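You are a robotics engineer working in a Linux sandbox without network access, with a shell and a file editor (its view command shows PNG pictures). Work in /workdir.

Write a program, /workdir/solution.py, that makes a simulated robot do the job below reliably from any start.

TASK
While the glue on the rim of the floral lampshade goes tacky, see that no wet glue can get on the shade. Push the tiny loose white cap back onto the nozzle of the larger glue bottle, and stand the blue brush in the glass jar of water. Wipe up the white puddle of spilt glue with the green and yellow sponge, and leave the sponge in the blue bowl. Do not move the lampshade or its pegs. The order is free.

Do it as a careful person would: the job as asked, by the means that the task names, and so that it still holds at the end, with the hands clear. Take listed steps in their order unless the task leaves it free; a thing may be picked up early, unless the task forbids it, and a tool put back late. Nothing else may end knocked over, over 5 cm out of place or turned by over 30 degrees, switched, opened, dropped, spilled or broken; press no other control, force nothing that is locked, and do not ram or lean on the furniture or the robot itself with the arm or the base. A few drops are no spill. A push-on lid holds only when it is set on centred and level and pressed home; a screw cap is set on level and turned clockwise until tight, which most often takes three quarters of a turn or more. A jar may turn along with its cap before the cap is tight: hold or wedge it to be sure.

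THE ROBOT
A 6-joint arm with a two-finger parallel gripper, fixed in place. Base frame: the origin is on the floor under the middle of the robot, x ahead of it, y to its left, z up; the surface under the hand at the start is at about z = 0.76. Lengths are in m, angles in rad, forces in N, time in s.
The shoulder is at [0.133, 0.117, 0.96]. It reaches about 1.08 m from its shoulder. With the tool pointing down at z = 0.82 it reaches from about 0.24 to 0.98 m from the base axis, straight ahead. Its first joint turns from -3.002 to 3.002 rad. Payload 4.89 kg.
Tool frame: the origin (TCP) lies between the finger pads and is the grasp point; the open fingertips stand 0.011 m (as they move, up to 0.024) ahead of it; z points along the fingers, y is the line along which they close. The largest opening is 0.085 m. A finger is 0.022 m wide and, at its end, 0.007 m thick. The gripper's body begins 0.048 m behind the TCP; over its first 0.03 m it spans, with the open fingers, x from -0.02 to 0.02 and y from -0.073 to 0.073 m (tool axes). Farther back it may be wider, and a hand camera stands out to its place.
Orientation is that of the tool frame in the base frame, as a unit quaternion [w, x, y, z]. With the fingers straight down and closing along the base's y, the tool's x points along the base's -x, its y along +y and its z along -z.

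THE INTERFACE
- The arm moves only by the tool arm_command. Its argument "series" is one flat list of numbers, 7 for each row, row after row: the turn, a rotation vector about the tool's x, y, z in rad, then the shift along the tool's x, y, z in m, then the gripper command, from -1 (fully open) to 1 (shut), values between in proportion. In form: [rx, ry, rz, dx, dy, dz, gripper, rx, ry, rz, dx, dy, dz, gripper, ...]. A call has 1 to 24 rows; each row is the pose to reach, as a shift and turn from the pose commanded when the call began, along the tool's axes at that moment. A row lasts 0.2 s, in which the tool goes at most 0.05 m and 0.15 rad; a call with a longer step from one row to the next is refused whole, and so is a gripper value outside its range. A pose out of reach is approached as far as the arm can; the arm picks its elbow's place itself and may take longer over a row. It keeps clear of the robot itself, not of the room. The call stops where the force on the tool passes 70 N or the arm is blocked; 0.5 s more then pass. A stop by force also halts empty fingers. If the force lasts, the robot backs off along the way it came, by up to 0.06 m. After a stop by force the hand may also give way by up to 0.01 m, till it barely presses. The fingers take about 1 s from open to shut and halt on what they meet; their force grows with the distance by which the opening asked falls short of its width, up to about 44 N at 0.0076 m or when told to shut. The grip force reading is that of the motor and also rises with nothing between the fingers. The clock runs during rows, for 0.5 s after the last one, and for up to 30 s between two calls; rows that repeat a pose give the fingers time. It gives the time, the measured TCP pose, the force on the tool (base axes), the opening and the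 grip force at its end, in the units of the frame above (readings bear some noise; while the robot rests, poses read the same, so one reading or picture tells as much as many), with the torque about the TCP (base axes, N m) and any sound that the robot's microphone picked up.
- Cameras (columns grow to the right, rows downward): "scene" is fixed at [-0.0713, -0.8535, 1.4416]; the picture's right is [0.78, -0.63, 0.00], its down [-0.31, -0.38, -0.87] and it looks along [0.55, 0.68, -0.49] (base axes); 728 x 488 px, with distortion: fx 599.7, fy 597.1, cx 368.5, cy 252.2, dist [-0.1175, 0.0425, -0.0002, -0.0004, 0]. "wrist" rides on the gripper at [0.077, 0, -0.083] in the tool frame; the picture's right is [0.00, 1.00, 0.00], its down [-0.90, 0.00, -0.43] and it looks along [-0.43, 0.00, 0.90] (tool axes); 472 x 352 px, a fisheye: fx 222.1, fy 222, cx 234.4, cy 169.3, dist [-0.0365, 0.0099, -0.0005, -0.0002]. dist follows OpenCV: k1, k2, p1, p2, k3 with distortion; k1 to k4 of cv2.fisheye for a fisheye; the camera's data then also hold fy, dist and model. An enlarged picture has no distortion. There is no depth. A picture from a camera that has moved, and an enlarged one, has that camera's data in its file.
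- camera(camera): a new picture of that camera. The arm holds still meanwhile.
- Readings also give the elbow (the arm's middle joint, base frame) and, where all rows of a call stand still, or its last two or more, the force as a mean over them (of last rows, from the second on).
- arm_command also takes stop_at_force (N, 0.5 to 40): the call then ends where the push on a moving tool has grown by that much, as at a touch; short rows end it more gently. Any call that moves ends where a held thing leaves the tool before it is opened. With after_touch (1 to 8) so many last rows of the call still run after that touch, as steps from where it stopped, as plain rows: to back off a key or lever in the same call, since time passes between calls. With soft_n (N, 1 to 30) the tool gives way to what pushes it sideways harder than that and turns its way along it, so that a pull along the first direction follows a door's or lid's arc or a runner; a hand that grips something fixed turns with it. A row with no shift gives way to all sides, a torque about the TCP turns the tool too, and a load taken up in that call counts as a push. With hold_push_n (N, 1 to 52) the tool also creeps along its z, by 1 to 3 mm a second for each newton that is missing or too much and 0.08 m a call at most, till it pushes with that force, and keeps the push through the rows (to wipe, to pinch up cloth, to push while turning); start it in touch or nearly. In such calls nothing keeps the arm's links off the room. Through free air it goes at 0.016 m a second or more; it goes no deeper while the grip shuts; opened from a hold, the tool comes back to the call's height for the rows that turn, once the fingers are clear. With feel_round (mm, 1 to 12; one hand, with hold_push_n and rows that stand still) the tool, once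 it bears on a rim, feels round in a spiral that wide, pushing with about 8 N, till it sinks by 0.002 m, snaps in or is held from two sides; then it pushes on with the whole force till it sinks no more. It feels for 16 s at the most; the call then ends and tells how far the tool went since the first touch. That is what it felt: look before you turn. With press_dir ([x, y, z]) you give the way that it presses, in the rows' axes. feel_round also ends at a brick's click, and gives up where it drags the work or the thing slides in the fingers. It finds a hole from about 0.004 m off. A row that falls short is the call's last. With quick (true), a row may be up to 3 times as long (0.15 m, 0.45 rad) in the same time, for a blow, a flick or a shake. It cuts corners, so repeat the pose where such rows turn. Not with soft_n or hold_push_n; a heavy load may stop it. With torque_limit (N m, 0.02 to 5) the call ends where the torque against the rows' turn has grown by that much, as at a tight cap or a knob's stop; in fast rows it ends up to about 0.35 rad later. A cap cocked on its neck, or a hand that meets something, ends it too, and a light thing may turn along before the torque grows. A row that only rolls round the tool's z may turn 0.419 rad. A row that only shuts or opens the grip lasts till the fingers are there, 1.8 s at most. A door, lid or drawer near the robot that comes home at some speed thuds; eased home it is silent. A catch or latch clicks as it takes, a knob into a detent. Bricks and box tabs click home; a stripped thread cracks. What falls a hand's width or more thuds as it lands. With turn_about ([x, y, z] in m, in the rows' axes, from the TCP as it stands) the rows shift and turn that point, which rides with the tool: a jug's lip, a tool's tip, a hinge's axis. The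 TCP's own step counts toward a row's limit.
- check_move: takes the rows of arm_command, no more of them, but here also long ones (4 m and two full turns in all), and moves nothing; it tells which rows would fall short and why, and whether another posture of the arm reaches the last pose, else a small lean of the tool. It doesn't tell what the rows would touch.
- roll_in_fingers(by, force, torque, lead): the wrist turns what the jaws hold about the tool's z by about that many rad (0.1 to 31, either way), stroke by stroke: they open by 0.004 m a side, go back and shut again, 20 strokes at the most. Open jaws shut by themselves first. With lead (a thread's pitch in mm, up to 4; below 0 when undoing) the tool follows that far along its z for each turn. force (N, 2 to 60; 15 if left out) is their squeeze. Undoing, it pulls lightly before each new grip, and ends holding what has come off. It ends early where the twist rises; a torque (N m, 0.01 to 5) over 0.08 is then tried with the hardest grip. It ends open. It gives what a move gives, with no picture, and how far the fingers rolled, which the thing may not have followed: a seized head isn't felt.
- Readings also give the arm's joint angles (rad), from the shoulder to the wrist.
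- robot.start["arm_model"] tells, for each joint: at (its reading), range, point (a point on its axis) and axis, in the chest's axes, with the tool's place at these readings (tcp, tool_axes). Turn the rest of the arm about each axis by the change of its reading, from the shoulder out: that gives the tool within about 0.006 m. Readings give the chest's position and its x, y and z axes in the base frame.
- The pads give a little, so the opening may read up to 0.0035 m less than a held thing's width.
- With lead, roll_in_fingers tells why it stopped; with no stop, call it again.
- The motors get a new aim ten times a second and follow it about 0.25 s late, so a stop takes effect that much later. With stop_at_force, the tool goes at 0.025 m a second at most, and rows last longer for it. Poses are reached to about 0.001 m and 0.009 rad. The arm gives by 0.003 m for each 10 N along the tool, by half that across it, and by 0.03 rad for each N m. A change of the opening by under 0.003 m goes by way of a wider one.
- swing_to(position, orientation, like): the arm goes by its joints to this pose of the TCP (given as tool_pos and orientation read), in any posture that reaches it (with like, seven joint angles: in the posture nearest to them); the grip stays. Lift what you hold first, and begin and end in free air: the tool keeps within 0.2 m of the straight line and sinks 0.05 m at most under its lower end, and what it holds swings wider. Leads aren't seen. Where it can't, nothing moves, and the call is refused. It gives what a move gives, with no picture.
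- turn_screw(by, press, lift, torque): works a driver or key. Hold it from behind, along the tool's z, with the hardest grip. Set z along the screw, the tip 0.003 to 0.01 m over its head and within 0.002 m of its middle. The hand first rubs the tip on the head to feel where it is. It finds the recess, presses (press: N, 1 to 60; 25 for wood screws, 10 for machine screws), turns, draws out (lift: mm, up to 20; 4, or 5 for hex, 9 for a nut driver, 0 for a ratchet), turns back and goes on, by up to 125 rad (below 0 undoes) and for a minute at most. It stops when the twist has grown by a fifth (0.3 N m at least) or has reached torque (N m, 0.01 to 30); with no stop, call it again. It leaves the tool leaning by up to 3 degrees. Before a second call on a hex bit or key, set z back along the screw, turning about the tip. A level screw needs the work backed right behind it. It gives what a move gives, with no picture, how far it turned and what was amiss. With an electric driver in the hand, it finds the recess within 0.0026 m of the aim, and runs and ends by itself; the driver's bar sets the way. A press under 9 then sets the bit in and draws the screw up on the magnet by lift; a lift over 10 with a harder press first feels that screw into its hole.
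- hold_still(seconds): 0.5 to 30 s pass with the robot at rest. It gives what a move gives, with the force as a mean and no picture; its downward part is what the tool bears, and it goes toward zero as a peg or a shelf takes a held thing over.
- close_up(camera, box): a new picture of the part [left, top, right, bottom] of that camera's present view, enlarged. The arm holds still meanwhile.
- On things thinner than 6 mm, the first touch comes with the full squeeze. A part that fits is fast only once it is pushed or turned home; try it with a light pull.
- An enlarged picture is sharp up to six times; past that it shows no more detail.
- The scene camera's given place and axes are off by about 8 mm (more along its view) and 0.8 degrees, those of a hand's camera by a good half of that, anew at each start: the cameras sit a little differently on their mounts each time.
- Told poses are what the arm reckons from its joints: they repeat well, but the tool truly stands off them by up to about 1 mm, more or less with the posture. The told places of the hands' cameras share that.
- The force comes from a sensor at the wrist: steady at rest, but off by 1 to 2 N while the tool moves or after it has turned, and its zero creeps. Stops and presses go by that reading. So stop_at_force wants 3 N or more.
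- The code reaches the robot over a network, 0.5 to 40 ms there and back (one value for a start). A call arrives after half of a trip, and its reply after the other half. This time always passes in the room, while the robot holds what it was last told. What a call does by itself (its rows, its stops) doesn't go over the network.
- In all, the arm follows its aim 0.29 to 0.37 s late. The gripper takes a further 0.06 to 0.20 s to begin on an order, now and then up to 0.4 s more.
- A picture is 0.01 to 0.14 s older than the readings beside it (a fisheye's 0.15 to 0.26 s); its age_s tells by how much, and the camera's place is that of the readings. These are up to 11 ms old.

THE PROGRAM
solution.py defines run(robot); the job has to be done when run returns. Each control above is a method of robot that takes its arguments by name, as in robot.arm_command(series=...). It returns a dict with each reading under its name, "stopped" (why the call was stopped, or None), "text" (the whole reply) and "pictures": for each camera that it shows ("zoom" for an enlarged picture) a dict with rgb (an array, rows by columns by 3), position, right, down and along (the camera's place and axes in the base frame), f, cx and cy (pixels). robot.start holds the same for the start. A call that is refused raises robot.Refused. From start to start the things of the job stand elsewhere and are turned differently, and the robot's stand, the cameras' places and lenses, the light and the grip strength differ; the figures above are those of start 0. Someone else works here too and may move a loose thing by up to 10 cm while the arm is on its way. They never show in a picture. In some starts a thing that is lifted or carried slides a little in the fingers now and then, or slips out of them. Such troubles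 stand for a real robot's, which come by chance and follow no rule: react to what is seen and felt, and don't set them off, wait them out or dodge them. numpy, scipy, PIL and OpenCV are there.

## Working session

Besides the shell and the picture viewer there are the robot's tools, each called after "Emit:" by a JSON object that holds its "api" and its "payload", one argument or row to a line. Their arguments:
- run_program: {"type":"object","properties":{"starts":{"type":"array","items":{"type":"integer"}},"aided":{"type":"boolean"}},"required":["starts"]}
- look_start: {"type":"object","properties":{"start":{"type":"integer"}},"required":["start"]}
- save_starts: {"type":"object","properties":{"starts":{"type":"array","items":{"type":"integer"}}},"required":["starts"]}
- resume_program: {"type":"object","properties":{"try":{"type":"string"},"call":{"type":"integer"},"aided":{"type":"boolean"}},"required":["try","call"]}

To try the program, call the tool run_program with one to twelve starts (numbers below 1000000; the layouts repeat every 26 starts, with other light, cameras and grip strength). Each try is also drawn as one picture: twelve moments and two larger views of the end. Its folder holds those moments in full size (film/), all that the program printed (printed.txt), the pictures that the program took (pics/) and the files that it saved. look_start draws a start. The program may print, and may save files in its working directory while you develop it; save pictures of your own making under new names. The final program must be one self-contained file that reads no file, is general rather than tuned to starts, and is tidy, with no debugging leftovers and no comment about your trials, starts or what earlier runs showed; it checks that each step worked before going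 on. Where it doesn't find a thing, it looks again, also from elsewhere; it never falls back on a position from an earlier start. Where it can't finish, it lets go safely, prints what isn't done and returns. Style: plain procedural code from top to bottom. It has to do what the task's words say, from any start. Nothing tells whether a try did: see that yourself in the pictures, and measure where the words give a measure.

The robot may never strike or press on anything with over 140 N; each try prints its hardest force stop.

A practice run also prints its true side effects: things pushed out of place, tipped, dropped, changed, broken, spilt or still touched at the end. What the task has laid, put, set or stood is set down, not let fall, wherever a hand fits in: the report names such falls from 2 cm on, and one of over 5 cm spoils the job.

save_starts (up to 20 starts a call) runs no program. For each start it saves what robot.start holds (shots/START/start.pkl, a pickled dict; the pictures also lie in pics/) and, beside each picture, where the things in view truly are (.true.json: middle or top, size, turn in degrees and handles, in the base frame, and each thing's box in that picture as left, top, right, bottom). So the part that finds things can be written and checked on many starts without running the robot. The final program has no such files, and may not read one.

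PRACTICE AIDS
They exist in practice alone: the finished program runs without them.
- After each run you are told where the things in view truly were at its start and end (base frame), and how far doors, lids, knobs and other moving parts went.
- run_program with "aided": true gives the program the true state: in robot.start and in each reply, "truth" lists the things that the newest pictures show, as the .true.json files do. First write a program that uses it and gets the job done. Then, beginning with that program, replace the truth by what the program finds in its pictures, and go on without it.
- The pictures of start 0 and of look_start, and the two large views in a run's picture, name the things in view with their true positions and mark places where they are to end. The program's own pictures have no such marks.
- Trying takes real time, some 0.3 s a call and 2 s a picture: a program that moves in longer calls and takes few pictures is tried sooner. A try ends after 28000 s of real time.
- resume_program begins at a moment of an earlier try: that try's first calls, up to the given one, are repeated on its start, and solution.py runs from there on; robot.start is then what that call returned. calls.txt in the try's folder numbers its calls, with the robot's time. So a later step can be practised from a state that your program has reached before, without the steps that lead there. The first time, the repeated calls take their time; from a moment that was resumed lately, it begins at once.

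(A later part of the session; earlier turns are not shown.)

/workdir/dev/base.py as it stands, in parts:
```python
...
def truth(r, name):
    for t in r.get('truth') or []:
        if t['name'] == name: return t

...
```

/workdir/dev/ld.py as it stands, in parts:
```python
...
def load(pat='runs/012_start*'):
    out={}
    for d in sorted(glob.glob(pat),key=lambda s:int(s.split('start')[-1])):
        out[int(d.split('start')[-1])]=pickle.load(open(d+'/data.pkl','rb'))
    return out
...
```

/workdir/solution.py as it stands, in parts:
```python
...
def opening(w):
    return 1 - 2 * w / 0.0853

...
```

View /workdir/dev/m.png

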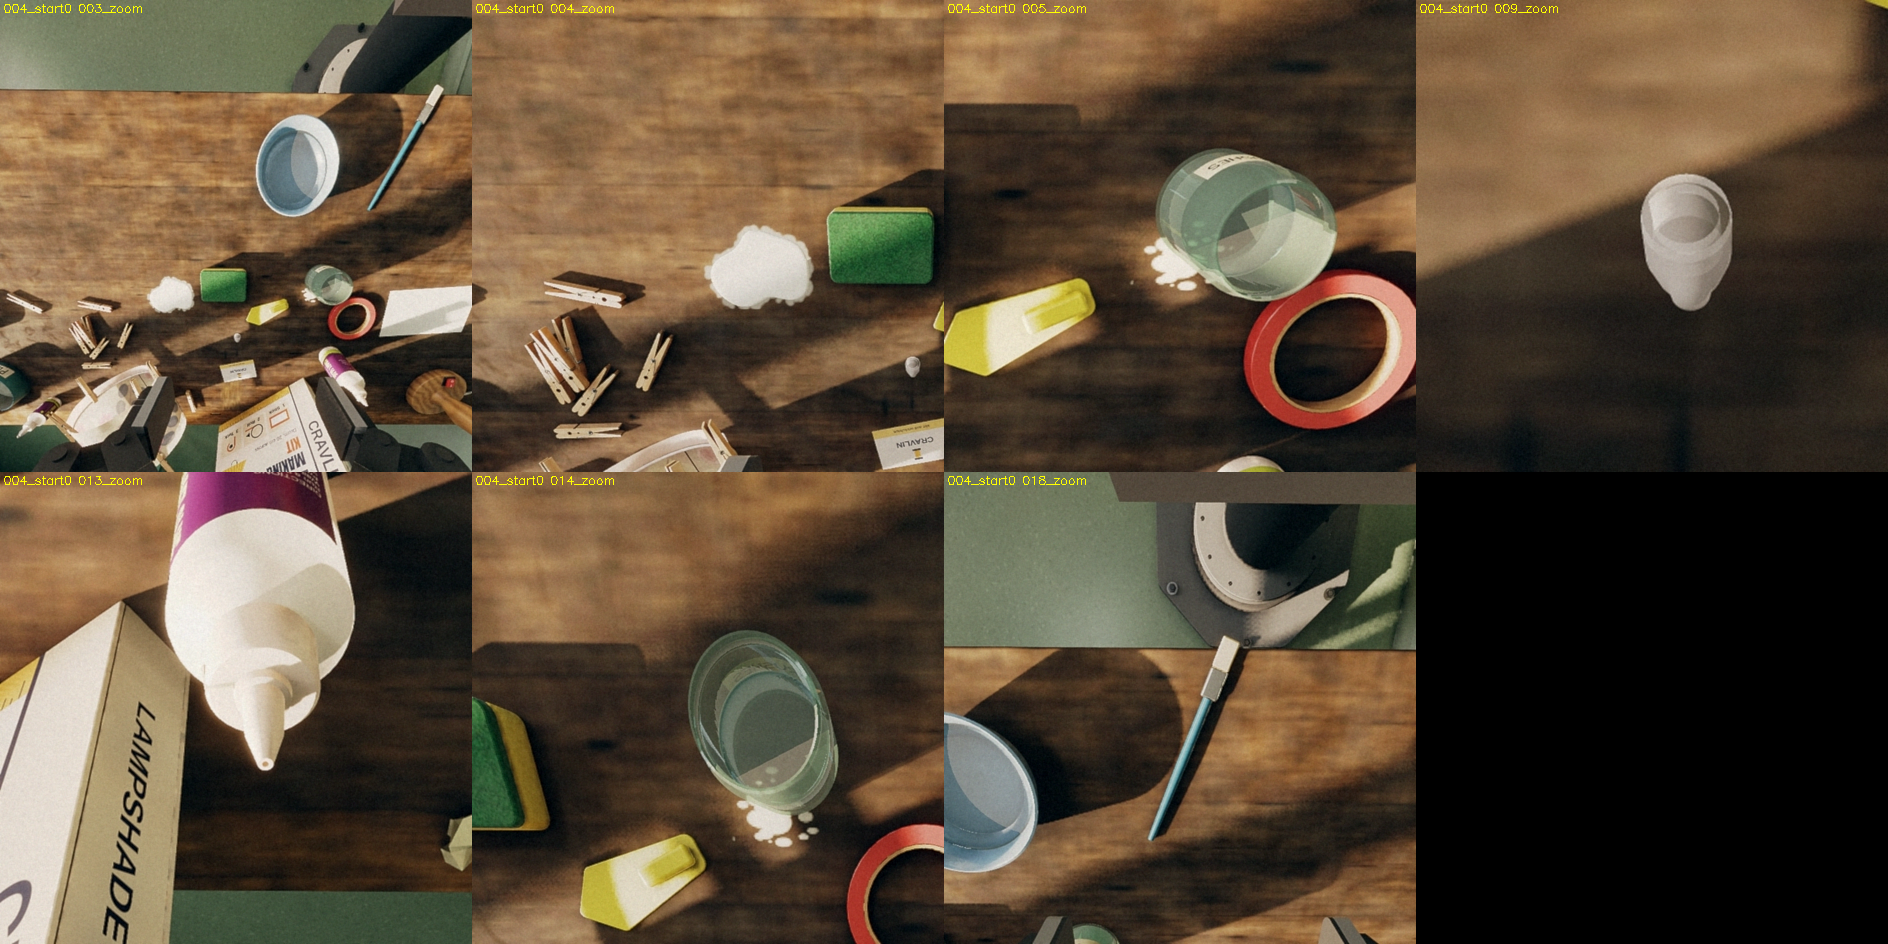

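```bash
mkdir -p /workdir/src; cd /workdir; cat > src/a_head.py <<'EOF'
"""Clears wet glue away from a lampshade: wipes up the puddle, caps the bottle and stands the brush in water.

A pose is (x, y, z, yaw, tilt): the fingers point down at tilt 0, and a positive tilt raises the hand camera.
"""
import cv2
import numpy as np
from scipy import ndimage
from scipy.optimize import least_squares, minimize
from scipy.spatial import cKDTree
from scipy.spatial.transform import Rotation

TABLE = 0.76
AREA = (0.12, 1.12, -1.05, 0.25)
UP = np.array([0.0, 0.0, 1.0])
WIDE = 0.085
EYE = np.array([0.077, 0.0, -0.083])
EYE_TILT = 0.445

state = {}


class Setback(Exception):
    """A step did not work; the message says which."""


EOF
cat > src/b_geometry.py <<'EOF'
# ---------------------------------------------------------------- the hand and the arm

def unit(v):
    return v / np.maximum(np.linalg.norm(v, axis=-1, keepdims=True), 1e-9)


def wrap(angle):
    return (angle + np.pi) % (2 * np.pi) - np.pi


def heading(yaw):
    return np.stack([np.cos(yaw), np.sin(yaw), 0 * yaw], -1)


def combinations(*values):
    return np.stack(np.meshgrid(*values, indexing='ij'), -1).reshape(-1, len(values))


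def axes(pose):
    """The tool's x, y and z as columns."""
    c, s, ct, st = np.cos(pose[..., 3]), np.sin(pose[..., 3]), np.cos(pose[..., 4]), np.sin(pose[..., 4])
    rows = (-c * ct, -s, -c * st), (-s * ct, c, -s * st), (st, 0 * s, -ct)
    return np.stack([np.stack(row, -1) for row in rows], -2)


def pose_for(place, offset, yaw, tilt):
    """The poses that bring the point `offset` of the tool to `place`."""
    yaw, tilt = np.broadcast_arrays(yaw, tilt)
    pose = np.stack([0 * yaw, 0 * yaw, 0 * yaw, yaw, tilt], -1).astype(float)
    pose[..., :3] = place - (axes(pose) @ np.asarray(offset, float)[..., None])[..., 0]
    return pose


def shifted(pose, by):
    pose = np.array(pose, float)
    pose[..., :3] += by
    return pose


def fingertip(width):
    """How far the fingertips stand ahead of the TCP at this opening."""
    return 0.024 - 0.057 * (1 - np.cos(np.arcsin((width / 2 - 0.006) / 0.057)))


def hand_spheres(width):
    """Spheres (x, y, z, radius) in the tool frame that cover the hand; the last two are its camera."""
    tip, y = fingertip(width), width / 2
    side = [(x, y + 0.0035, tip - z, 0.0048) for x in (-0.007, 0, 0.007) for z in (0.0045, 0.013, 0.022, 0.031)]
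    side += [(0, y + 0.010, tip - 0.044, 0.015), (0, y + 0.020, tip - 0.056, 0.015),
             (0, y / 2 + 0.038, tip / 2 - 0.062, 0.015), (0, 0.054 + y / 10, -0.072, 0.016),
             (0, y / 2 + 0.010, tip / 2 - 0.062, 0.019), (0, 0.030, -0.085, 0.022)]
    body = [(0, 0, -0.068, 0.021), (0, 0, -0.105, 0.034), (0, 0, -0.135, 0.040), (0, 0, -0.170, 0.041),
            (0, 0, -0.205, 0.042), (-0.043, 0, -0.088, 0.018), (-0.043, 0, -0.110, 0.018),
            (0.052, 0, -0.115, 0.015), (0.083, 0, -0.095, 0.022)]
    return np.array(side + [(a, -b, c, r) for a, b, c, r in side] + body)


def measure_arm(start):
    """The lengths of the arm's links, from its model."""
    model = start['arm_model']
    real = [any(axis) for axis in model['axis']]
    point, side = np.array(model['point'])[real], np.array(model['axis'][1])
    flat = point - np.outer(point @ side, side)
    outward = np.array(model['axis'][-2])
    centre = point[4] + outward * ((point[5] - point[4]) @ outward)
    return {'base': point[0] + start['chest position'], 'upper': np.linalg.norm(flat[2] - flat[1]),
            'fore': np.linalg.norm(flat[3] - flat[2]), 'offset': (point[4] - point[0]) @ side,
            'wrist': np.linalg.norm(centre - point[4]), 'hand': np.linalg.norm(model['tcp'] - centre),
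            'roll': model['range'][-1][1]}


def arm_spheres(poses):
    """Centres of spheres that cover the forearm and the wrist, and whether each pose is within reach."""
    arm, frame = state['arm'], axes(poses)
    centre = poses[:, :3] - arm['hand'] * frame[..., 2] - arm['base']
    radius = np.maximum(np.hypot(centre[:, 0], centre[:, 1]), 0.2)
    swing = np.arctan2(centre[:, 1], centre[:, 0]) - np.arcsin(arm['offset'] / radius)
    ahead, side = heading(swing), heading(swing + np.pi / 2)
    back = unit(np.cross(side, frame[..., 2]))
    joint = centre + arm['wrist'] * back
    wrist = joint - arm['offset'] * side
    span = np.linalg.norm(wrist, axis=1)
    bend = (span ** 2 + arm['upper'] ** 2 - arm['fore'] ** 2) / (2 * span * arm['upper'])
    rise = np.arctan2(wrist[:, 2], np.sum(wrist * ahead, 1)) + np.arccos(np.clip(bend, -1, 1))
    elbow = arm['upper'] * (np.cos(rise)[:, None] * ahead + np.sin(rise)[:, None] * UP)
    roll = np.arctan2(-np.sum(back * frame[..., 1], 1), np.sum(back * frame[..., 0], 1))
    roll = swing - poses[:, 3] + wrap(roll - swing + poses[:, 3])
    reached = ((span < arm['upper'] + arm['fore'] - 0.012) & (span > 0.2) & (radius > 0.22)
               & (np.abs(roll) < arm['roll'] - 0.08) & (np.abs(np.sum(side * frame[..., 2], 1)) < 0.85))
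    spheres = [elbow + (wrist - elbow) * k for k in (0.4, 0.55, 0.7, 0.85, 1)] + [(wrist + joint) / 2, joint, centre]
    return np.stack(spheres, 1) + arm['base'], reached


EOF
cat > src/c_motion.py <<'EOF'
# ---------------------------------------------------------------- moving

def note(reply):
    state['reply'] = reply
    return reply


def measured():
    """The pose that the arm reports, with its yaw counted on from the commanded one."""
    frame = Rotation.from_quat(np.roll(state['reply']['orientation'], -1)).as_matrix()
    yaw = state['pose'][3] + wrap(np.arctan2(-frame[0, 1], frame[1, 1]) - state['pose'][3])
    return np.r_[state['reply']['tool_pos'], yaw, np.arctan2(frame[2, 0], -frame[2, 2])], frame


def line(start, end, step=0.04, turn=0.13):
    change = end - start
    count = int(np.ceil(max(np.linalg.norm(change[:3]) / step, np.linalg.norm(change[3:]) / turn, 1)))
    return start + change * np.linspace(0, 1, count + 1)[1:, None]


def rows(poses):
    turns = Rotation.from_matrix(state['frame'].T @ axes(poses)).as_rotvec()
    shifts = (poses[:, :3] - state['pose'][:3]) @ state['frame']
    return np.c_[turns, shifts, np.full(len(poses), 1 - 2 * state['opening'] / WIDE)].ravel().tolist()


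def follow(robot, poses, **options):
    """Runs through the poses, one to a row; returns why it stopped early, or None."""
    for first in range(0, len(poses), 24):
        part = poses[first:first + 24]
        reply = note(robot.arm_command(series=rows(part), **options))
        state['heard'] += str(reply.get('heard') or '')
        if reply['stopped'] or np.linalg.norm(reply['tool_pos'] - part[-1, :3]) > 0.02:
            state['pose'] = part[np.argmin(np.linalg.norm(part[:, :3] - reply['tool_pos'], axis=1))]
            note(robot.hold_still(seconds=0.5))
            state['pose'], state['frame'] = measured()
            return reply['stopped'] or 'the pose is out of reach'
        state['pose'], state['frame'] = part[-1], axes(part[-1])
    return None


def move(robot, pose, step=0.04):
    stopped = follow(robot, line(state['pose'], pose, step))
    if stopped:
        raise Setback(f'a move ended early: {stopped}')


EOF
cat > src/d_camera.py <<'EOF'
# ---------------------------------------------------------------- the hand camera

def camera_pose(pic, mount=None):
    """The camera's true place and axes: the told ones, corrected by how it sits on its mount."""
    mount = state['mount'] if mount is None else mount
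    told = np.column_stack([pic['right'], pic['down'], pic['along']])
    return pic['position'] + told @ mount[:3], told @ Rotation.from_rotvec(mount[3:]).as_matrix()


def project(pic, points):
    eye, frame = camera_pose(pic)
    x, y, z = np.moveaxis((np.asarray(points) - eye) @ frame, -1, 0)
    if pic.get('model') == 'fisheye':
        r = np.hypot(x, y) + 1e-12
        angle = np.arctan2(r, z)
        scale = angle * np.polyval([*pic['dist'][::-1], 1], angle * angle) / r
    else:
        scale = 1 / np.maximum(z, 1e-6)
    return np.stack([pic['cx'] + pic['f'] * scale * x, pic['cy'] + pic.get('fy', pic['f']) * scale * y], -1)


def rays(pic, pixels, mount=None):
    x, y = (pixels[..., 0] - pic['cx']) / pic['f'], (pixels[..., 1] - pic['cy']) / pic.get('fy', pic['f'])
    z = np.ones_like(x)
    if pic.get('model') == 'fisheye':
        angle = r = np.hypot(x, y) + 1e-12
        for _ in range(4):
            angle = r / np.polyval([*pic['dist'][::-1], 1], angle * angle)
        z = r / np.tan(angle)
    eye, frame = camera_pose(pic, mount)
    return eye, unit(np.stack([x, y, z], -1) @ frame.T)


def on_table(pic, pixels, mount=None):
    eye, ray = rays(pic, pixels, mount)
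    return eye + ray * ((TABLE - eye[2]) / np.minimum(ray[..., 2:], -1e-3))


def clear_view(pic, slack):
    """The pixels that show the room rather than the hand or the lens's black rim."""
    height, width = pic['rgb'].shape[:2]
    eye, ray = rays(pic, np.stack(np.meshgrid(np.arange(1.5, width, 4), np.arange(1.5, height, 4)), -1))
    clear = ray @ pic['along'] > np.cos(1.0)
    for *centre, radius in hand_spheres(pic['width'])[:-2]:
        towards = pic['pose'][:3] + axes(pic['pose']) @ centre - eye
        clear &= ray @ unit(towards) < np.cos(np.arcsin((radius + slack) / np.linalg.norm(towards)))
    return cv2.resize(clear.astype(np.uint8), (width, height), interpolation=cv2.INTER_NEAREST)


def prepare(pic):
    pic['gray'] = cv2.cvtColor(pic['rgb'], cv2.COLOR_RGB2GRAY).astype(np.float32)
    pic['clear'] = clear_view(pic, 0.003 if state['mount'].any() else 0.009)
    return pic


def photo(robot):
    note(robot.hold_still(seconds=0.5))
    pic = robot.camera(camera='wrist')['pictures']['wrist']
    return prepare(dict(pic, pose=state['pose'], width=state['reply']['grip_width']))


def grid(area, cell, z=TABLE):
    x, y = np.meshgrid(np.arange(*area[:2], cell), np.arange(*area[2:], cell), indexing='ij')
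    return np.stack([x, y, np.full_like(x, z)], -1)


def sample(pic, image, points):
    """What the image shows at a 2-D array of points in space, and which of them are in clear view."""
    pixels = project(pic, points).astype(np.float32)
    return cv2.remap(image, pixels, None, cv2.INTER_LINEAR), cv2.remap(pic['clear'], pixels, None, cv2.INTER_NEAREST) > 0


def calibrate(pics):
    """Finds how the camera sits on the hand by making its pictures of the table top agree."""
    cell = 0.002
    table = grid(AREA, cell)
    for levels in (3, 1, 0):
        tops = []
        for pic in pics:
            top, seen = sample(pic, pic['gray'], table)
            seen &= np.linalg.norm(table[..., :2] - pic['position'][:2], axis=-1) < 1.1 * (pic['position'][2] - TABLE)
            grain = cv2.GaussianBlur(top, (0, 0), 0.8) - cv2.GaussianBlur(top, (0, 0), 5)
            grain /= np.sqrt(cv2.GaussianBlur(grain * grain, (0, 0), 5) + 2)
            tops.append((np.clip(128 + 50 * grain, 0, 255).astype(np.uint8),
                         cv2.erode(seen.astype(np.uint8), np.ones((21, 21), np.uint8))))
        pairs = []
        for i, j in zip(*np.triu_indices(len(pics), 1)):
            shared = tops[i][1] & tops[j][1]
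            if shared.sum() < 12000 or np.linalg.norm(pics[i]['position'] - pics[j]['position']) > 0.3:
                continue
            here = cv2.goodFeaturesToTrack(tops[i][0], 100, 0.05, 12, mask=shared, blockSize=15)
            there, found, error = cv2.calcOpticalFlowPyrLK(tops[i][0], tops[j][0], here, None, maxLevel=levels)
            good = (found[:, 0] > 0) & (error[:, 0] < 28) & (np.linalg.norm(here - there, axis=-1)[:, 0] < 3 + 6 * levels)
            ends = [table[0, 0] + cell * np.c_[v[good, 0, ::-1], np.zeros(good.sum())] for v in (here, there)]
            pairs.append((pics[i], project(pics[i], ends[0]), pics[j], project(pics[j], ends[1])))

        def gaps(mount):
            apart = [(on_table(a, u, mount) - on_table(b, v, mount))[:, :2].ravel() for a, u, b, v in pairs]
            return np.concatenate(apart + [0.02 * mount])

        state['mount'] = least_squares(gaps, state['mount'], loss='cauchy', f_scale=0.0005 * (1 + levels),
                                       x_scale=0.005).x
    return np.median(np.abs(gaps(state['mount'])))


EOF
cat > dev/x_collect.py <<'EOF'
SURVEY = [(0.60, -0.17, 1.16, 0.0, 0.0), (0.40, -0.14, 1.16, 0.0, 0.0), (0.38, -0.38, 1.16, 0.0, 0.0), (0.36, -0.66, 1.16, 0.0, 0.0),
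          (0.56, -0.60, 1.16, 0.0, 0.0), (0.62, -0.52, 1.16, -0.4, -0.5), (0.68, -0.36, 1.16, 0.0, -0.5), (0.76, -0.22, 1.16, -0.5, -0.5),
          (0.77, -0.08, 1.16, -1.0, -0.3), (0.66, -0.12, 1.16, 0.3, -0.5), (0.70, -0.40, 1.16, -0.4, 0.0),
          (0.56, -0.36, 1.12, 1.2, 0.0), (0.50, -0.46, 1.12, -1.9, 0.0)]

def run(robot):
    import pickle
    state.update(arm=measure_arm(robot.start), reply=robot.start, pose=np.zeros(5), opening=WIDE, heard='', mount=np.zeros(6))
    state['pose'], state['frame'] = measured()
    out = {'start': robot.start, 'pics': [], 'truth': {}}
    r = robot.check_move(series=rows(np.array([shifted(state['pose'], [0,0,0.03]), shifted(state['pose'], [0.7,0,0.03])])))
    if robot.start['tool_pos'][1] < -0.25: print({k: v for k, v in r.items() if k != 'pictures'}, robot.check_move(series=rows(np.array([shifted(state['pose'], [0,0,0.03])]))))
    move(robot, np.r_[state['pose'][:2], 1.16, 0, 0])
    for stop in SURVEY:
        stop = np.array(stop)
        side = axes(stop)[:, 1] * 0.025
        pair = sorted([shifted(stop, side), shifted(stop, -side)], key=lambda p: np.linalg.norm(p[:3] - state['pose'][:3]))
        for p in pair:
            c, ok = arm_spheres(p[None])
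            try:
                move(robot, p)
            except Setback as e:
                print(p, ok, e)
            if not ok[0]: print('predicted out', p)
            pic = photo(robot)
            out['pics'].append({k: v for k, v in pic.items() if k not in ('gray', 'clear')})
        for t in robot.camera(camera='wrist')['truth']: out['truth'][t['name']] = t
    print(state['reply']['t'])
    pickle.dump(out, open('data.pkl', 'wb'))
EOF
cat src/a_head.py src/b_geometry.py src/c_motion.py src/d_camera.py dev/x_collect.py > solution.py
python3 - <<'EOF'
import pickle, numpy as np
exec(open('solution.py').read())
d=pickle.load(open('runs/012_start1/data.pkl','rb'))
state['arm']=measure_arm(d['start']); print(state['arm'])
c,ok=arm_spheres(np.array([[0.5691,-0.2546,1.122,0,0]])); print(np.round(c,3),ok)
print(arm_spheres(np.array(SURVEY))[1])
EOF
```

```text
{'base': array([ 6.000e-02, -1.000e-04,  9.599e-01]), 'upper': np.float64(0.4250377201585265), 'fore': np.float64(0.39205870681362276), 'offset': np.float64(0.13402282), 'wrist': np.float64(0.10003033435408062), 'hand': np.float64(0.24211023179996743), 'roll': 3.05433}
[[[ 0.227 -0.141  1.374]
  [ 0.272 -0.179  1.371]
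  [ 0.316 -0.217  1.369]
  [ 0.361 -0.255  1.367]
  [ 0.406 -0.292  1.364]
  [ 0.449 -0.241  1.364]
  [ 0.493 -0.19   1.364]
  [ 0.569 -0.255  1.364]]] [ True]
[ True  True  True  True  True  True  True  True  True  True  True  True
  True]
```

Emit:
{"api": "run_program", "payload": {
  "starts": [1,4,5,8,25,48],
  "aided": true
}}

```text
start 1: the program ran to its end; ended at 71 s after 94 calls; force stops 0; side effects: sponge was laid on the spill, not wiped over it; picture: runs/013_start1/film.png
truly, at the start (base frame, m): glue nozzle middle [0.851, -0.166, 0.919], turned -106.0 degrees; glue brush middle [0.323, -0.152, 0.764], turned 49.0 degrees; brush jar middle [0.729, -0.282, 0.805], turned -92.0 degrees; sponge middle [0.57, -0.48, 0.776]; water bowl middle [0.415, -0.51, 0.783], turned -75.0 degrees; double-sided tape roll middle [0.65, -0.18, 0.766], turned -90.0 degrees; tucking tool middle [0.636, -0.382, 0.765], turned -65.0 degrees; large glue bottle middle [0.851, -0.166, 0.834], turned -106.0 degrees; nozzle cap middle [0.7, -0.45, 0.774], turned -90.0 degrees; kit box lid middle [0.922, -0.389, 0.914], turned to 0.0 degrees (shut 0.0, open 170.0); lampshade kit box middle [0.937, -0.371, 0.914], turned -52.0 degrees; lining panel middle [0.635, 0.0, 0.76], turned -86.0 degrees
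truly, at the end (base frame, m): glue nozzle middle [0.851, -0.166, 0.919], turned -106.0 degrees; glue brush middle [0.323, -0.152, 0.764], turned 49.0 degrees; brush jar middle [0.729, -0.282, 0.805], turned -92.0 degrees; sponge middle [0.57, -0.48, 0.776]; water bowl middle [0.415, -0.51, 0.783], turned -75.0 degrees; clothes peg middle [0.757, -0.639, 0.91], turned 17.0 degrees; peg lever middle [0.762, -0.644, 0.907], turned to 7.3 degrees (shut 0.0, open 15.0); tucking tool middle [0.636, -0.382, 0.765], turned -65.0 degrees; nozzle cap middle [0.7, -0.45, 0.774], turned -90.0 degrees; clothes peg middle [0.753, -0.629, 0.846], turned 19.0 degrees; peg lever middle [0.758, -0.635, 0.847], turned to 7.3 degrees (shut 0.0, open 15.0)
truly, parts that move: kit box lid turns from 0 (shut) to 170 (open) degrees: 0 at the start, 0 to 0 on the way, 0 at the end; peg lever turns from 0 (shut) to 15 (open) degrees: 7.3 at the start, 7.3 to 7.3 on the way, 7.3 at the end; peg lever turns from 0 (shut) to 15 (open) degrees: 7.3 at the start, 7.3 to 7.3 on the way, 7.3 at the end; peg lever turns from 0 (shut) to 15 (open) degrees: 7.3 at the start, 7.3 to 7.3 on the way, 7.3 at the end; peg lever turns from 0 (shut) to 15 (open) degrees: -0 at the start, -0 to -0 on the way, -0 at the end; peg lever turns from 0 (shut) to 15 (open) degrees: 7.3 at the start, 7.3 to 7.3 on the way, 7.3 at the end; lamp switch turns from -11 (shut) to 11 (open) degrees: -11 at the start, -11 to -11 on the way, -11 at the end; peg lever turns from 0 (shut) to 15 (open) degrees: 7.3 at the start, 7.3 to 7.3 on the way, 7.3 at the end
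89]}, {'name': 'kit box lid', 'centre': [0.922, -0.389, 0.914], 'handles': [[1.011, -0.503, 0.915]], 'moves': 'turns', 'axis': [0.0, 0.0, -1.0], 'pivot': [0.827, -0.268, 0.76], 'now': 0.0, 'shut_open': [0.0, 170.0]}, {'name': 'lampshade kit box', 'centre': [0.937, -0.371, 0.914], 'size': [0.298, 0.044, 0.308], 'yaw': -52.0, 'tilt': 0, 'foot_top_z': [0.76, 1.068]}, {'name': 'lining panel', 'centre': [0.635, 0.0, 0.76], 'size': [0.2, 0.115, 0.001], 'yaw': -86.0, 'tilt': 0, 'foot_top_z': [0.76, 0.761]}]} {'stopped': None, 'text': 'every row is in reach', 'every row is in reach': '', 'truth': [{'name': 'glue nozzle', 'centre': [0.851, -0.166, 0.919], 'size': [0.028, 0.03, 0.043], 'yaw': -106.0, 'tilt': 0, 'foot_top_z': [0.898, 0.941]}, {'name': 'glue brush', 'centre': [0.323, -0.152, 0.764], 'size': [0.185, 0.014, 0.008], 'yaw': 49.0, 'tilt': 0, 'foot_top_z': [0.759, 0.769]}, {'name': 'brush jar', 'centre': [0.729, -0.282, 0.805], 'size': [0.066, 0.066, 0.09], 'yaw': -92.0, 'tilt': 0, 'foot_top_z': [0.76, 0.85]}, {'name': 'sponge', 'centre': [0.57, -0.48, 0.776], 'corners': [[0.6, -0.525, 0.763], [0.6, -0.435, 0.763], [0.54, -0.435, 0.763], [0.54, -0.525, 0.789]], 'top_z': 0.792}, {'name': 'water bowl', 'centre': [0.415, -0.51, 0.783], 'size': [0.136, 0.133, 0.046], 'yaw': -75.0, 'tilt': 0, 'foot_top_z': [0.76, 0.806]}, {'name': 'double-sided tape roll', 'centre': [0.65, -0.18, 0.766], 'size': [0.102, 0.102, 0.012], 'yaw': -90.0, 'tilt': 0, 'foot_top_z': [0.76, 0.772]}, {'name': 'tucking tool', 'centre': [0.636, -0.382, 0.765], 'size': [0.103, 0.047, 0.011], 'yaw': -65.0, 'tilt': 0, 'foot_top_z': [0.76, 0.771]}, {'name': 'large glue bottle', 'centre': [0.851, -0.166, 0.834], 'size': [0.052, 0.052, 0.149], 'yaw': -106.0, 'tilt': 0, 'foot_top_z': [0.76, 0.909]}, {'name': 'nozzle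 cap', 'centre': [0.7, -0.45, 0.774], 'size': [0.015, 0.015, 0.029], 'yaw': -90.0, 'tilt': 0, 'foot_top_z': [0.76, 0.789]}, {'name': 'kit box lid', 'centre': [0.922, -0.389, 0.914], 'handles': [[1.011, -0.503, 0.915]], 'moves': 'turns', 'axis': [0.0, 0.0, -1.0], 'pivot': [0.827, -0.268, 0.76], 'now': 0.0, 'shut_open': [0.0, 170.0]}, {'name': 'lampshade kit box', 'centre': [0.937, -0.371, 0.914], 'size': [0.298, 0.044, 0.308], 'yaw': -52.0, 'tilt': 0, 'foot_top_z': [0.76, 1.068]}, {'name': 'lining panel', 'centre': [0.635, 0.0, 0.76], 'size': [0.2, 0.115, 0.001], 'yaw': -86.0, 'tilt': 0, 'foot_top_z': [0.76, 0.761]}], 'pictures': {}}
predicted out [ 0.56  -0.625  1.16   0.     0.   ]
71.3

start 4: the program ran to its end; ended at 75 s after 93 calls; force stops 0; side effects: sponge was laid on the spill, not wiped over it; picture: runs/013_start4/film.png
truly, at the start (base frame, m): glue nozzle middle [0.747, -0.562, 0.919], turned 96.0 degrees; glue brush middle [0.487, -0.179, 0.764], turned 105.0 degrees; brush jar middle [0.535, -0.331, 0.805], turned 70.0 degrees; sponge middle [0.57, -0.53, 0.776]; water bowl middle [0.45, -0.837, 0.783], turned -20.0 degrees; lining panel middle [0.635, -0.05, 0.76], turned -86.0 degrees; light bulb middle [0.865, 0.05, 1.087], turned -90.0 degrees; shade ring middle [0.865, 0.05, 1.03], turned -90.0 degrees; swing tag middle [0.61, 0.14, 0.76], turned -10.0 degrees; double-sided tape roll middle [0.65, -0.23, 0.766], turned -90.0 degrees; lamp switch middle [0.815, 0.05, 0.796], turned to -11.0 degrees (shut -11.0, open 11.0); wooden lamp base middle [0.865, 0.05, 0.909], turned -90.0 degrees; ink pad lid middle [0.62, 0.246, 0.775], turned to -0.0 degrees (shut 0.0, open 115.0); ink pad middle [0.62, 0.25, 0.767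], turned -5.0 degrees; rubber stamp middle [0.72, 0.25, 0.792], turned -75.0 degrees
truly, at the end (base frame, m): glue nozzle middle [0.747, -0.562, 0.919], turned 96.0 degrees; glue brush middle [0.487, -0.179, 0.764], turned 105.0 degrees; brush jar middle [0.535, -0.331, 0.805], turned 70.0 degrees; sponge middle [0.57, -0.53, 0.776]; water bowl middle [0.45, -0.837, 0.783], turned -20.0 degrees; tucking tool middle [0.636, -0.431, 0.765], turned -65.0 degrees; large glue bottle middle [0.747, -0.562, 0.834], turned 96.0 degrees; clothes peg middle [0.757, -0.689, 0.91], turned 17.0 degrees; nozzle cap middle [0.7, -0.5, 0.774], turned -90.0 degrees; peg lever middle [0.762, -0.694, 0.907], turned to 7.3 degrees (shut 0.0, open 15.0); clothes peg middle [0.753, -0.678, 0.846], turned 19.0 degrees; peg lever middle [0.758, -0.684, 0.847], turned to 7.3 degrees (shut 0.0, open 15.0); double-sided tape roll middle [0.65, -0.23, 0.766], turned -90.0 degrees; kit box lid middle [0.922, -0.439, 0.914], turned to 0.0 degrees (shut 0.0, open 170.0)
truly, parts that move: lamp switch turns from -11 (shut) to 11 (open) degrees: -11 at the start, -11 to -11 on the way, -11 at the end; ink pad lid turns from 0 (shut) to 115 (open) degrees: -0 at the start, -0 to -0 on the way, -0 at the end; peg lever turns from 0 (shut) to 15 (open) degrees: 7.3 at the start, 7.3 to 7.3 on the way, 7.3 at the end; peg lever turns from 0 (shut) to 15 (open) degrees: 7.3 at the start, 7.3 to 7.3 on the way, 7.3 at the end; peg lever turns from 0 (shut) to 15 (open) degrees: 7.3 at the start, 7.3 to 7.3 on the way, 7.3 at the end; kit box lid turns from 0 (shut) to 170 (open) degrees: 0 at the start, 0 to 0 on the way, 0 at the end; peg lever turns from 0 (shut) to 15 (open) degrees: 7.3 at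 the start, 7.3 to 7.3 on the way, 7.3 at the end; peg lever turns from 0 (shut) to 15 (open) degrees: 7.3 at the start, 7.3 to 7.3 on the way, 7.3 at the end
predicted out [ 0.56  -0.625  1.16   0.     0.   ]
75.3

start 5: the program ran to its end; ended at 75 s after 93 calls; force stops 0; side effects: sponge was laid on the spill, not wiped over it; picture: runs/013_start5/film.png
truly, at the start (base frame, m): glue nozzle middle [0.888, -0.113, 0.919], turned -172.0 degrees; glue brush middle [0.408, -0.289, 0.764], turned -71.0 degrees; brush jar middle [0.589, -0.207, 0.805], turned -39.0 degrees; sponge middle [0.62, -0.43, 0.776]; water bowl middle [0.487, -0.593, 0.783], turned 58.0 degrees; double-sided tape roll middle [0.7, -0.13, 0.766], turned -90.0 degrees; tucking tool middle [0.686, -0.332, 0.765], turned -65.0 degrees; lining panel middle [0.685, 0.05, 0.76], turned -86.0 degrees
truly, at the end (base frame, m): glue nozzle middle [0.888, -0.113, 0.919], turned -172.0 degrees; glue brush middle [0.408, -0.289, 0.764], turned -71.0 degrees; brush jar middle [0.589, -0.207, 0.805], turned -39.0 degrees; sponge middle [0.62, -0.43, 0.776]; water bowl middle [0.487, -0.593, 0.783], turned 58.0 degrees; clothes peg middle [0.807, -0.589, 0.91], turned 17.0 degrees; peg lever middle [0.812, -0.594, 0.907], turned to 7.3 degrees (shut 0.0, open 15.0); clothes peg middle [0.803, -0.579, 0.846], turned 19.0 degrees; peg lever middle [0.808, -0.585, 0.847], turned to 7.3 degrees (shut 0.0, open 15.0); tucking tool middle [0.686, -0.332, 0.765], turned -65.0 degrees; nozzle cap middle [0.75, -0.4, 0.774], turned -90.0 degrees
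truly, parts that move: peg lever turns from 0 (shut) to 15 (open) degrees: 7.3 at the start, 7.3 to 7.3 on the way, 7.3 at the end; peg lever turns from 0 (shut) to 15 (open) degrees: 7.3 at the start, 7.3 to 7.3 on the way, 7.3 at the end; peg lever turns from 0 (shut) to 15 (open) degrees: -0 at the start, -0 to -0 on the way, -0 at the end; peg lever turns from 0 (shut) to 15 (open) degrees: -0 at the start, -0 to -0 on the way, -0 at the end; peg lever turns from 0 (shut) to 15 (open) degrees: 7.3 at the start, 7.3 to 7.3 on the way, 7.3 at the end; kit box lid turns from 0 (shut) to 170 (open) degrees: 0 at the start, 0 to 0 on the way, 0 at the end; peg lever turns from 0 (shut) to 15 (open) degrees: 7.3 at the start, 7.3 to 7.3 on the way, 7.3 at the end; lamp switch turns from -11 (shut) to 11 (open) degrees: -11 at the start, -11 to -11 on the way, -11 at the end
predicted out [ 0.56  -0.625  1.16   0.     0.   ]
74.6

start 8: the program ran to its end; ended at 73 s after 94 calls; force stops 0; side effects: sponge was laid on the spill, not wiped over it; picture: runs/013_start8/film.png
truly, at the start (base frame, m): glue nozzle middle [0.913, -0.19, 0.919], turned 113.0 degrees; glue brush middle [0.442, -0.173, 0.764], turned -97.0 degrees; brush jar middle [0.599, -0.235, 0.805], turned -2.0 degrees; sponge middle [0.62, -0.48, 0.776]; water bowl middle [0.407, -0.462, 0.783], turned -171.0 degrees
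truly, at the end (base frame, m): glue nozzle middle [0.913, -0.19, 0.919], turned 113.0 degrees; glue brush middle [0.442, -0.173, 0.764], turned -97.0 degrees; brush jar middle [0.599, -0.235, 0.805], turned -2.0 degrees; sponge middle [0.62, -0.48, 0.776]; water bowl middle [0.407, -0.462, 0.783], turned -171.0 degrees; clothes peg middle [0.807, -0.639, 0.91], turned 17.0 degrees; peg lever middle [0.812, -0.644, 0.907], turned to 7.3 degrees (shut 0.0, open 15.0); tucking tool middle [0.686, -0.382, 0.765], turned -65.0 degrees; nozzle cap middle [0.75, -0.45, 0.774], turned -90.0 degrees; clothes peg middle [0.803, -0.629, 0.846], turned 19.0 degrees; peg lever middle [0.808, -0.635, 0.847], turned to 7.3 degrees (shut 0.0, open 15.0)
truly, parts that move: peg lever turns from 0 (shut) to 15 (open) degrees: 7.3 at the start, 7.3 to 7.3 on the way, 7.3 at the end; peg lever turns from 0 (shut) to 15 (open) degrees: 7.3 at the start, 7.3 to 7.3 on the way, 7.3 at the end; peg lever turns from 0 (shut) to 15 (open) degrees: -0 at the start, -0 to -0 on the way, -0 at the end; peg lever turns from 0 (shut) to 15 (open) degrees: -0 at the start, -0 to -0 on the way, -0 at the end; peg lever turns from 0 (shut) to 15 (open) degrees: 7.3 at the start, 7.3 to 7.3 on the way, 7.3 at the end; peg lever turns from 0 (shut) to 15 (open) degrees: 7.3 at the start, 7.3 to 7.3 on the way, 7.3 at the end; kit box lid turns from 0 (shut) to 170 (open) degrees: 0 at the start, 0 to 0 on the way, 0 at the end; lamp switch turns from -11 (shut) to 11 (open) degrees: -11 at the start, -11 to -11 on the way, -11 at the end
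{'stopped': None, 'text': 'would fall short: row 2 (row 2: joint 3 at its end (1 is at the shoulder); short by 0.316 m and 0.0 rad; no clear posture reaches the last pose from here)', 'would fall short': 'row 2 (row 2: joint 3 at its end (1 is at the shoulder); short by 0.316 m and 0.0 rad; no clear posture reaches the last pose from here)', 'truth': [{'name': 'glue nozzle', 'centre': [0.913, -0.19, 0.919], 'size': [0.028, 0.03, 0.043], 'yaw': 113.0, 'tilt': 0, 'foot_top_z': [0.898, 0.941]}, {'name': 'glue brush', 'centre': [0.442, -0.173, 0.764], 'size': [0.185, 0.014, 0.008], 'yaw': -97.0, 'tilt': 0, 'foot_top_z': [0.759, 0.769]}, {'name': 'brush jar', 'centre': [0.599, -0.235, 0.805], 'size': [0.066, 0.066, 0.09], 'yaw': -2.0, 'tilt': 0, 'foot_top_z': [0.76, 0.85]}, {'name': 'sponge', 'centre': [0.62, -0.48, 0.776], 'corners': [[0.65, -0.525, 0.763], [0.65, -0.435, 0.763], [0.59, -0.435, 0.763], [0.59, -0.525, 0.789]], 'top_z': 0.792}, {'name': 'water bowl', 'centre': [0.407, -0.462, 0.783], 'size': [0.136, 0.133, 0.046], 'yaw': -171.0, 'tilt': 0, 'foot_top_z': [0.76, 0.806]}]} {'stopped': None, 'text': 'every row is in reach', 'every row is in reach': '', 'truth': [{'name': 'glue nozzle', 'centre': [0.913, -0.19, 0.919], 'size': [0.028, 0.03, 0.043], 'yaw': 113.0, 'tilt': 0, 'foot_top_z': [0.898, 0.941]}, {'name': 'glue brush', 'centre': [0.442, -0.173, 0.764], 'size': [0.185, 0.014, 0.008], 'yaw': -97.0, 'tilt': 0, 'foot_top_z': [0.759, 0.769]}, {'name': 'brush jar', 'centre': [0.599, -0.235, 0.805], 'size': [0.066, 0.066, 0.09], 'yaw': -2.0, 'tilt': 0, 'foot_top_z': [0.76, 0.85]}, {'name': 'sponge', 'centre': [0.62, -0.48, 0.776], 'corners': [[0.65, -0.525, 0.763], [0.65, -0.435, 0.763], [0.59, -0.435, 0.763], [0.59, -0.525, 0.789]], 'top_z': 0.792}, {'name': 'water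 bowl', 'centre': [0.407, -0.462, 0.783], 'size': [0.136, 0.133, 0.046], 'yaw': -171.0, 'tilt': 0, 'foot_top_z': [0.76, 0.806]}], 'pictures': {}}
predicted out [ 0.56  -0.625  1.16   0.     0.   ]
73.0

start 25: the program ran to its end; ended at 72 s after 93 calls; force stops 0; side effects: sponge was laid on the spill, not wiped over it; picture: runs/013_start25/film.png
truly, at the start (base frame, m): glue nozzle middle [0.799, -0.528, 0.919], turned 4.0 degrees; glue brush middle [0.356, -0.291, 0.764], turned -106.0 degrees; brush jar middle [0.61, -0.32, 0.805], turned -90.0 degrees; sponge middle [0.622, -0.543, 0.776]; water bowl middle [0.376, -0.535, 0.783], turned -3.0 degrees; double-sided tape roll middle [0.7, -0.23, 0.766], turned -90.0 degrees; lining panel middle [0.685, -0.05, 0.76], turned -86.0 degrees; tucking tool middle [0.686, -0.432, 0.765], turned -65.0 degrees; light bulb middle [0.915, 0.05, 1.087], turned -90.0 degrees; shade ring middle [0.915, 0.05, 1.03], turned -90.0 degrees
truly, at the end (base frame, m): glue nozzle middle [0.799, -0.528, 0.919], turned 4.0 degrees; glue brush middle [0.356, -0.291, 0.764], turned -106.0 degrees; brush jar middle [0.61, -0.32, 0.805], turned -90.0 degrees; sponge middle [0.622, -0.543, 0.776]; water bowl middle [0.376, -0.535, 0.783], turned -3.0 degrees; tucking tool middle [0.686, -0.432, 0.765], turned -65.0 degrees; large glue bottle middle [0.799, -0.528, 0.834], turned 4.0 degrees; nozzle cap middle [0.75, -0.5, 0.774], turned -90.0 degrees; clothes peg middle [0.807, -0.689, 0.91], turned 17.0 degrees; peg lever middle [0.812, -0.694, 0.907], turned to 7.3 degrees (shut 0.0, open 15.0); clothes peg middle [0.803, -0.679, 0.846], turned 19.0 degrees; peg lever middle [0.808, -0.685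, 0.847], turned to 7.3 degrees (shut 0.0, open 15.0)
truly, parts that move: peg lever turns from 0 (shut) to 15 (open) degrees: 7.3 at the start, 7.3 to 7.3 on the way, 7.3 at the end; peg lever turns from 0 (shut) to 15 (open) degrees: 7.3 at the start, 7.3 to 7.3 on the way, 7.3 at the end; peg lever turns from 0 (shut) to 15 (open) degrees: 7.3 at the start, 7.3 to 7.3 on the way, 7.3 at the end; kit box lid turns from 0 (shut) to 170 (open) degrees: 0 at the start, 0 to 0 on the way, 0 at the end; peg lever turns from 0 (shut) to 15 (open) degrees: 7.3 at the start, 7.3 to 7.3 on the way, 7.3 at the end; lamp switch turns from -11 (shut) to 11 (open) degrees: -11 at the start, -11 to -11 on the way, -11 at the end; peg lever turns from 0 (shut) to 15 (open) degrees: 7.3 at the start, 7.3 to 7.3 on the way, 7.3 at the end
predicted out [ 0.56  -0.625  1.16   0.     0.   ]
71.4

start 48: the program ran to its end; ended at 72 s after 93 calls; force stops 0; side effects: sponge was laid on the spill, not wiped over it; picture: runs/013_start48/film.png
truly, at the start (base frame, m): glue nozzle middle [0.722, -0.51, 0.919], turned -159.0 degrees; glue brush middle [0.428, -0.144, 0.764], turned -158.0 degrees; brush jar middle [0.56, -0.27, 0.805], turned -90.0 degrees; sponge middle [0.57, -0.48, 0.776]; water bowl middle [0.43, -0.63, 0.783], turned 51.0 degrees; light bulb middle [0.865, 0.1, 1.087], turned -90.0 degrees; shade ring middle [0.865, 0.1, 1.03], turned -90.0 degrees; lining panel middle [0.635, 0.0, 0.76], turned -86.0 degrees; double-sided tape roll middle [0.65, -0.18, 0.766], turned -90.0 degrees; lamp switch middle [0.815, 0.1, 0.796], turned to -11.0 degrees (shut -11.0, open 11.0); swing tag middle [0.61, 0.19, 0.76], turned -10.0 degrees
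truly, at the end (base frame, m): glue nozzle middle [0.722, -0.51, 0.919], turned -159.0 degrees; glue brush middle [0.428, -0.144, 0.764], turned -158.0 degrees; brush jar middle [0.56, -0.27, 0.805], turned -90.0 degrees; sponge middle [0.57, -0.48, 0.776]; water bowl middle [0.43, -0.63, 0.783], turned 51.0 degrees; large glue bottle middle [0.722, -0.51, 0.834], turned -159.0 degrees; clothes peg middle [0.757, -0.639, 0.91], turned 17.0 degrees; tucking tool middle [0.636, -0.381, 0.765], turned -65.0 degrees; nozzle cap middle [0.7, -0.45, 0.774], turned -90.0 degrees; clothes peg middle [0.753, -0.628, 0.846], turned 19.0 degrees; peg lever middle [0.758, -0.634, 0.847], turned to 7.3 degrees (shut 0.0, open 15.0)
truly, parts that move: lamp switch turns from -11 (shut) to 11 (open) degrees: -11 at the start, -11 to -11 on the way, -11 at the end; kit box lid turns from 0 (shut) to 170 (open) degrees: 0 at the start, 0 to 0 on the way, 0 at the end; peg lever turns from 0 (shut) to 15 (open) degrees: 7.3 at the start, 7.3 to 7.3 on the way, 7.3 at the end; peg lever turns from 0 (shut) to 15 (open) degrees: 7.3 at the start, 7.3 to 7.3 on the way, 7.3 at the end; peg lever turns from 0 (shut) to 15 (open) degrees: -0 at the start, -0 to -0 on the way, -0 at the end; peg lever turns from 0 (shut) to 15 (open) degrees: 7.3 at the start, 7.3 to 7.3 on the way, 7.3 at the end; peg lever turns from 0 (shut) to 15 (open) degrees: 7.3 at the start, 7.3 to 7.3 on the way, 7.3 at the end; peg lever turns from 0 (shut) to 15 (open) degrees: 7.3 at the start, 7.3 to 7.3 on the way, 7.3 at the end
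predicted out [ 0.56  -0.625  1.16   0.     0.   ]
71.6
```

```bash
cd /workdir
cat > dev/env.py <<'EOF'
"""exec this: loads src parts, gives data(pattern) generator with calibrated pics"""
import glob, pickle, os, time, sys
sys.path.insert(0,'/workdir/dev')
from ld import grid as sheet
for _f in sorted(glob.glob('/workdir/src/*.py')): exec(compile(open(_f).read(),_f,'exec'))
def data(pat, only=None):
    for d in sorted(glob.glob(pat),key=lambda s:int(s.split('start')[-1])):
        s=int(d.split('start')[-1])
        if only and s not in only: continue
        D=pickle.load(open(d+'/data.pkl','rb')); state.clear()
        state['arm']=measure_arm(D['start'])
        for p in D['pics']:
            if 'pose' not in p:
                R=p['R']; p['pose']=np.r_[p['p'],np.arctan2(-R[0,1],R[1,1]),np.arctan2(R[2,0],-R[2,2])]; p['width']=0.085
        if os.path.exists(d+'/mount.npy'): state['mount']=np.load(d+'/mount.npy')
        else:
            state['mount']=np.zeros(6); t=time.time(); e=calibrate([prepare(p) for p in D['pics']]); np.save(d+'/mount.npy',state['mount'])
            print('calibrated',s,np.round(state['mount']*1000,1),'%.2f'%(e*1000),'%.1fs'%(time.time()-t))
        for p in D['pics']: prepare(p)
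        yield s,D
def turbo(v,lo,hi):
    return cv2.applyColorMap(np.clip((v-lo)/(hi-lo)*255,0,255).astype(np.uint8),cv2.COLORMAP_TURBO)[...,::-1].copy()
EOF
cat > dev/t2.py <<'EOF'
exec(open('dev/env.py').read())
def stereo(a,b):
    ea,eb=camera_pose(a)[0],camera_pose(b)[0]
    base=np.linalg.norm(eb-ea); u=(eb-ea)/base
    w=unit(a['along']-u*(a['along']@u)); v=np.cross(w,u)
    f=220.; n=96
    al,be=np.meshgrid(np.arange(-1.0-n/f,1.0,1/f),np.arange(-0.85,0.85,1/f))
    d=np.sin(al)[...,None]*u+np.cos(al)[...,None]*(np.sin(be)[...,None]*v+np.cos(be)[...,None]*w)
    (A,oa),(B,ob)=sample(a,a['rgb'],ea+d),sample(b,b['rgb'],eb+d)
    A[~oa]=0;B[~ob]=0
    m=cv2.StereoSGBM_create(0,n,5,P1=600,P2=3000,disp12MaxDiff=1,uniquenessRatio=12,speckleWindowSize=80,speckleRange=2,mode=cv2.STEREO_SGBM_MODE_HH)
    disp=m.compute(A,B)/16.
    r,c=np.indices(disp.shape)
    oa,ob=[cv2.erode(o.astype(np.uint8),np.ones((7,7),np.uint8))>0 for o in (oa,ob)]
    ok=(disp>2)&oa&ob[r,np.clip(c-disp,0,c.max()).astype(int)]
    dist=base*np.cos(al-disp/f)/np.sin(np.maximum(disp,1)/f)
    return ea+d*dist[...,None],ok,A
ims=[]
for s,d in data('runs/013_*'):
    P=d['pics']; t=time.time()
    if s!=8: continue
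    for i in range(4,12):
        a,b=P[2*i],P[2*i+1]
        if (b['position']-a['position'])@a['right']<0: a,b=b,a
        X,ok,A=stereo(a,b)
        h=turbo(X[...,2],0.72,1.12); h[~ok]=0
        ims+=[A[:,-440:],h[:,-440:]]
    print(s,time.time()-t)
sheet(ims,4,'dev/m.png')
EOF
python3 dev/t2.py
```

```text
calibrated 1 [ -2.2  -5.6   8.4 -12.9 -10.7  -8.3] 0.39 14.2s
calibrated 4 [ -3.5  -3.1 -12.4   5.    8.5  -4.4] 0.38 13.2s
calibrated 5 [-0.6 -1.5  1.9  2.2  0.1  1.6] 0.42 12.6s
calibrated 8 [ 4.4 -1.3  5.5 -4.2  6.8 -2.7] 0.46 14.1s
8 1.6151220798492432
calibrated 25 [ 0.8 -1.6 -7.8 -7.9  0.3  0. ] 0.41 12.5s
calibrated 48 [ 1.   2.7 -3.6  5.7 -2.   2.9] 0.37 14.3s
```

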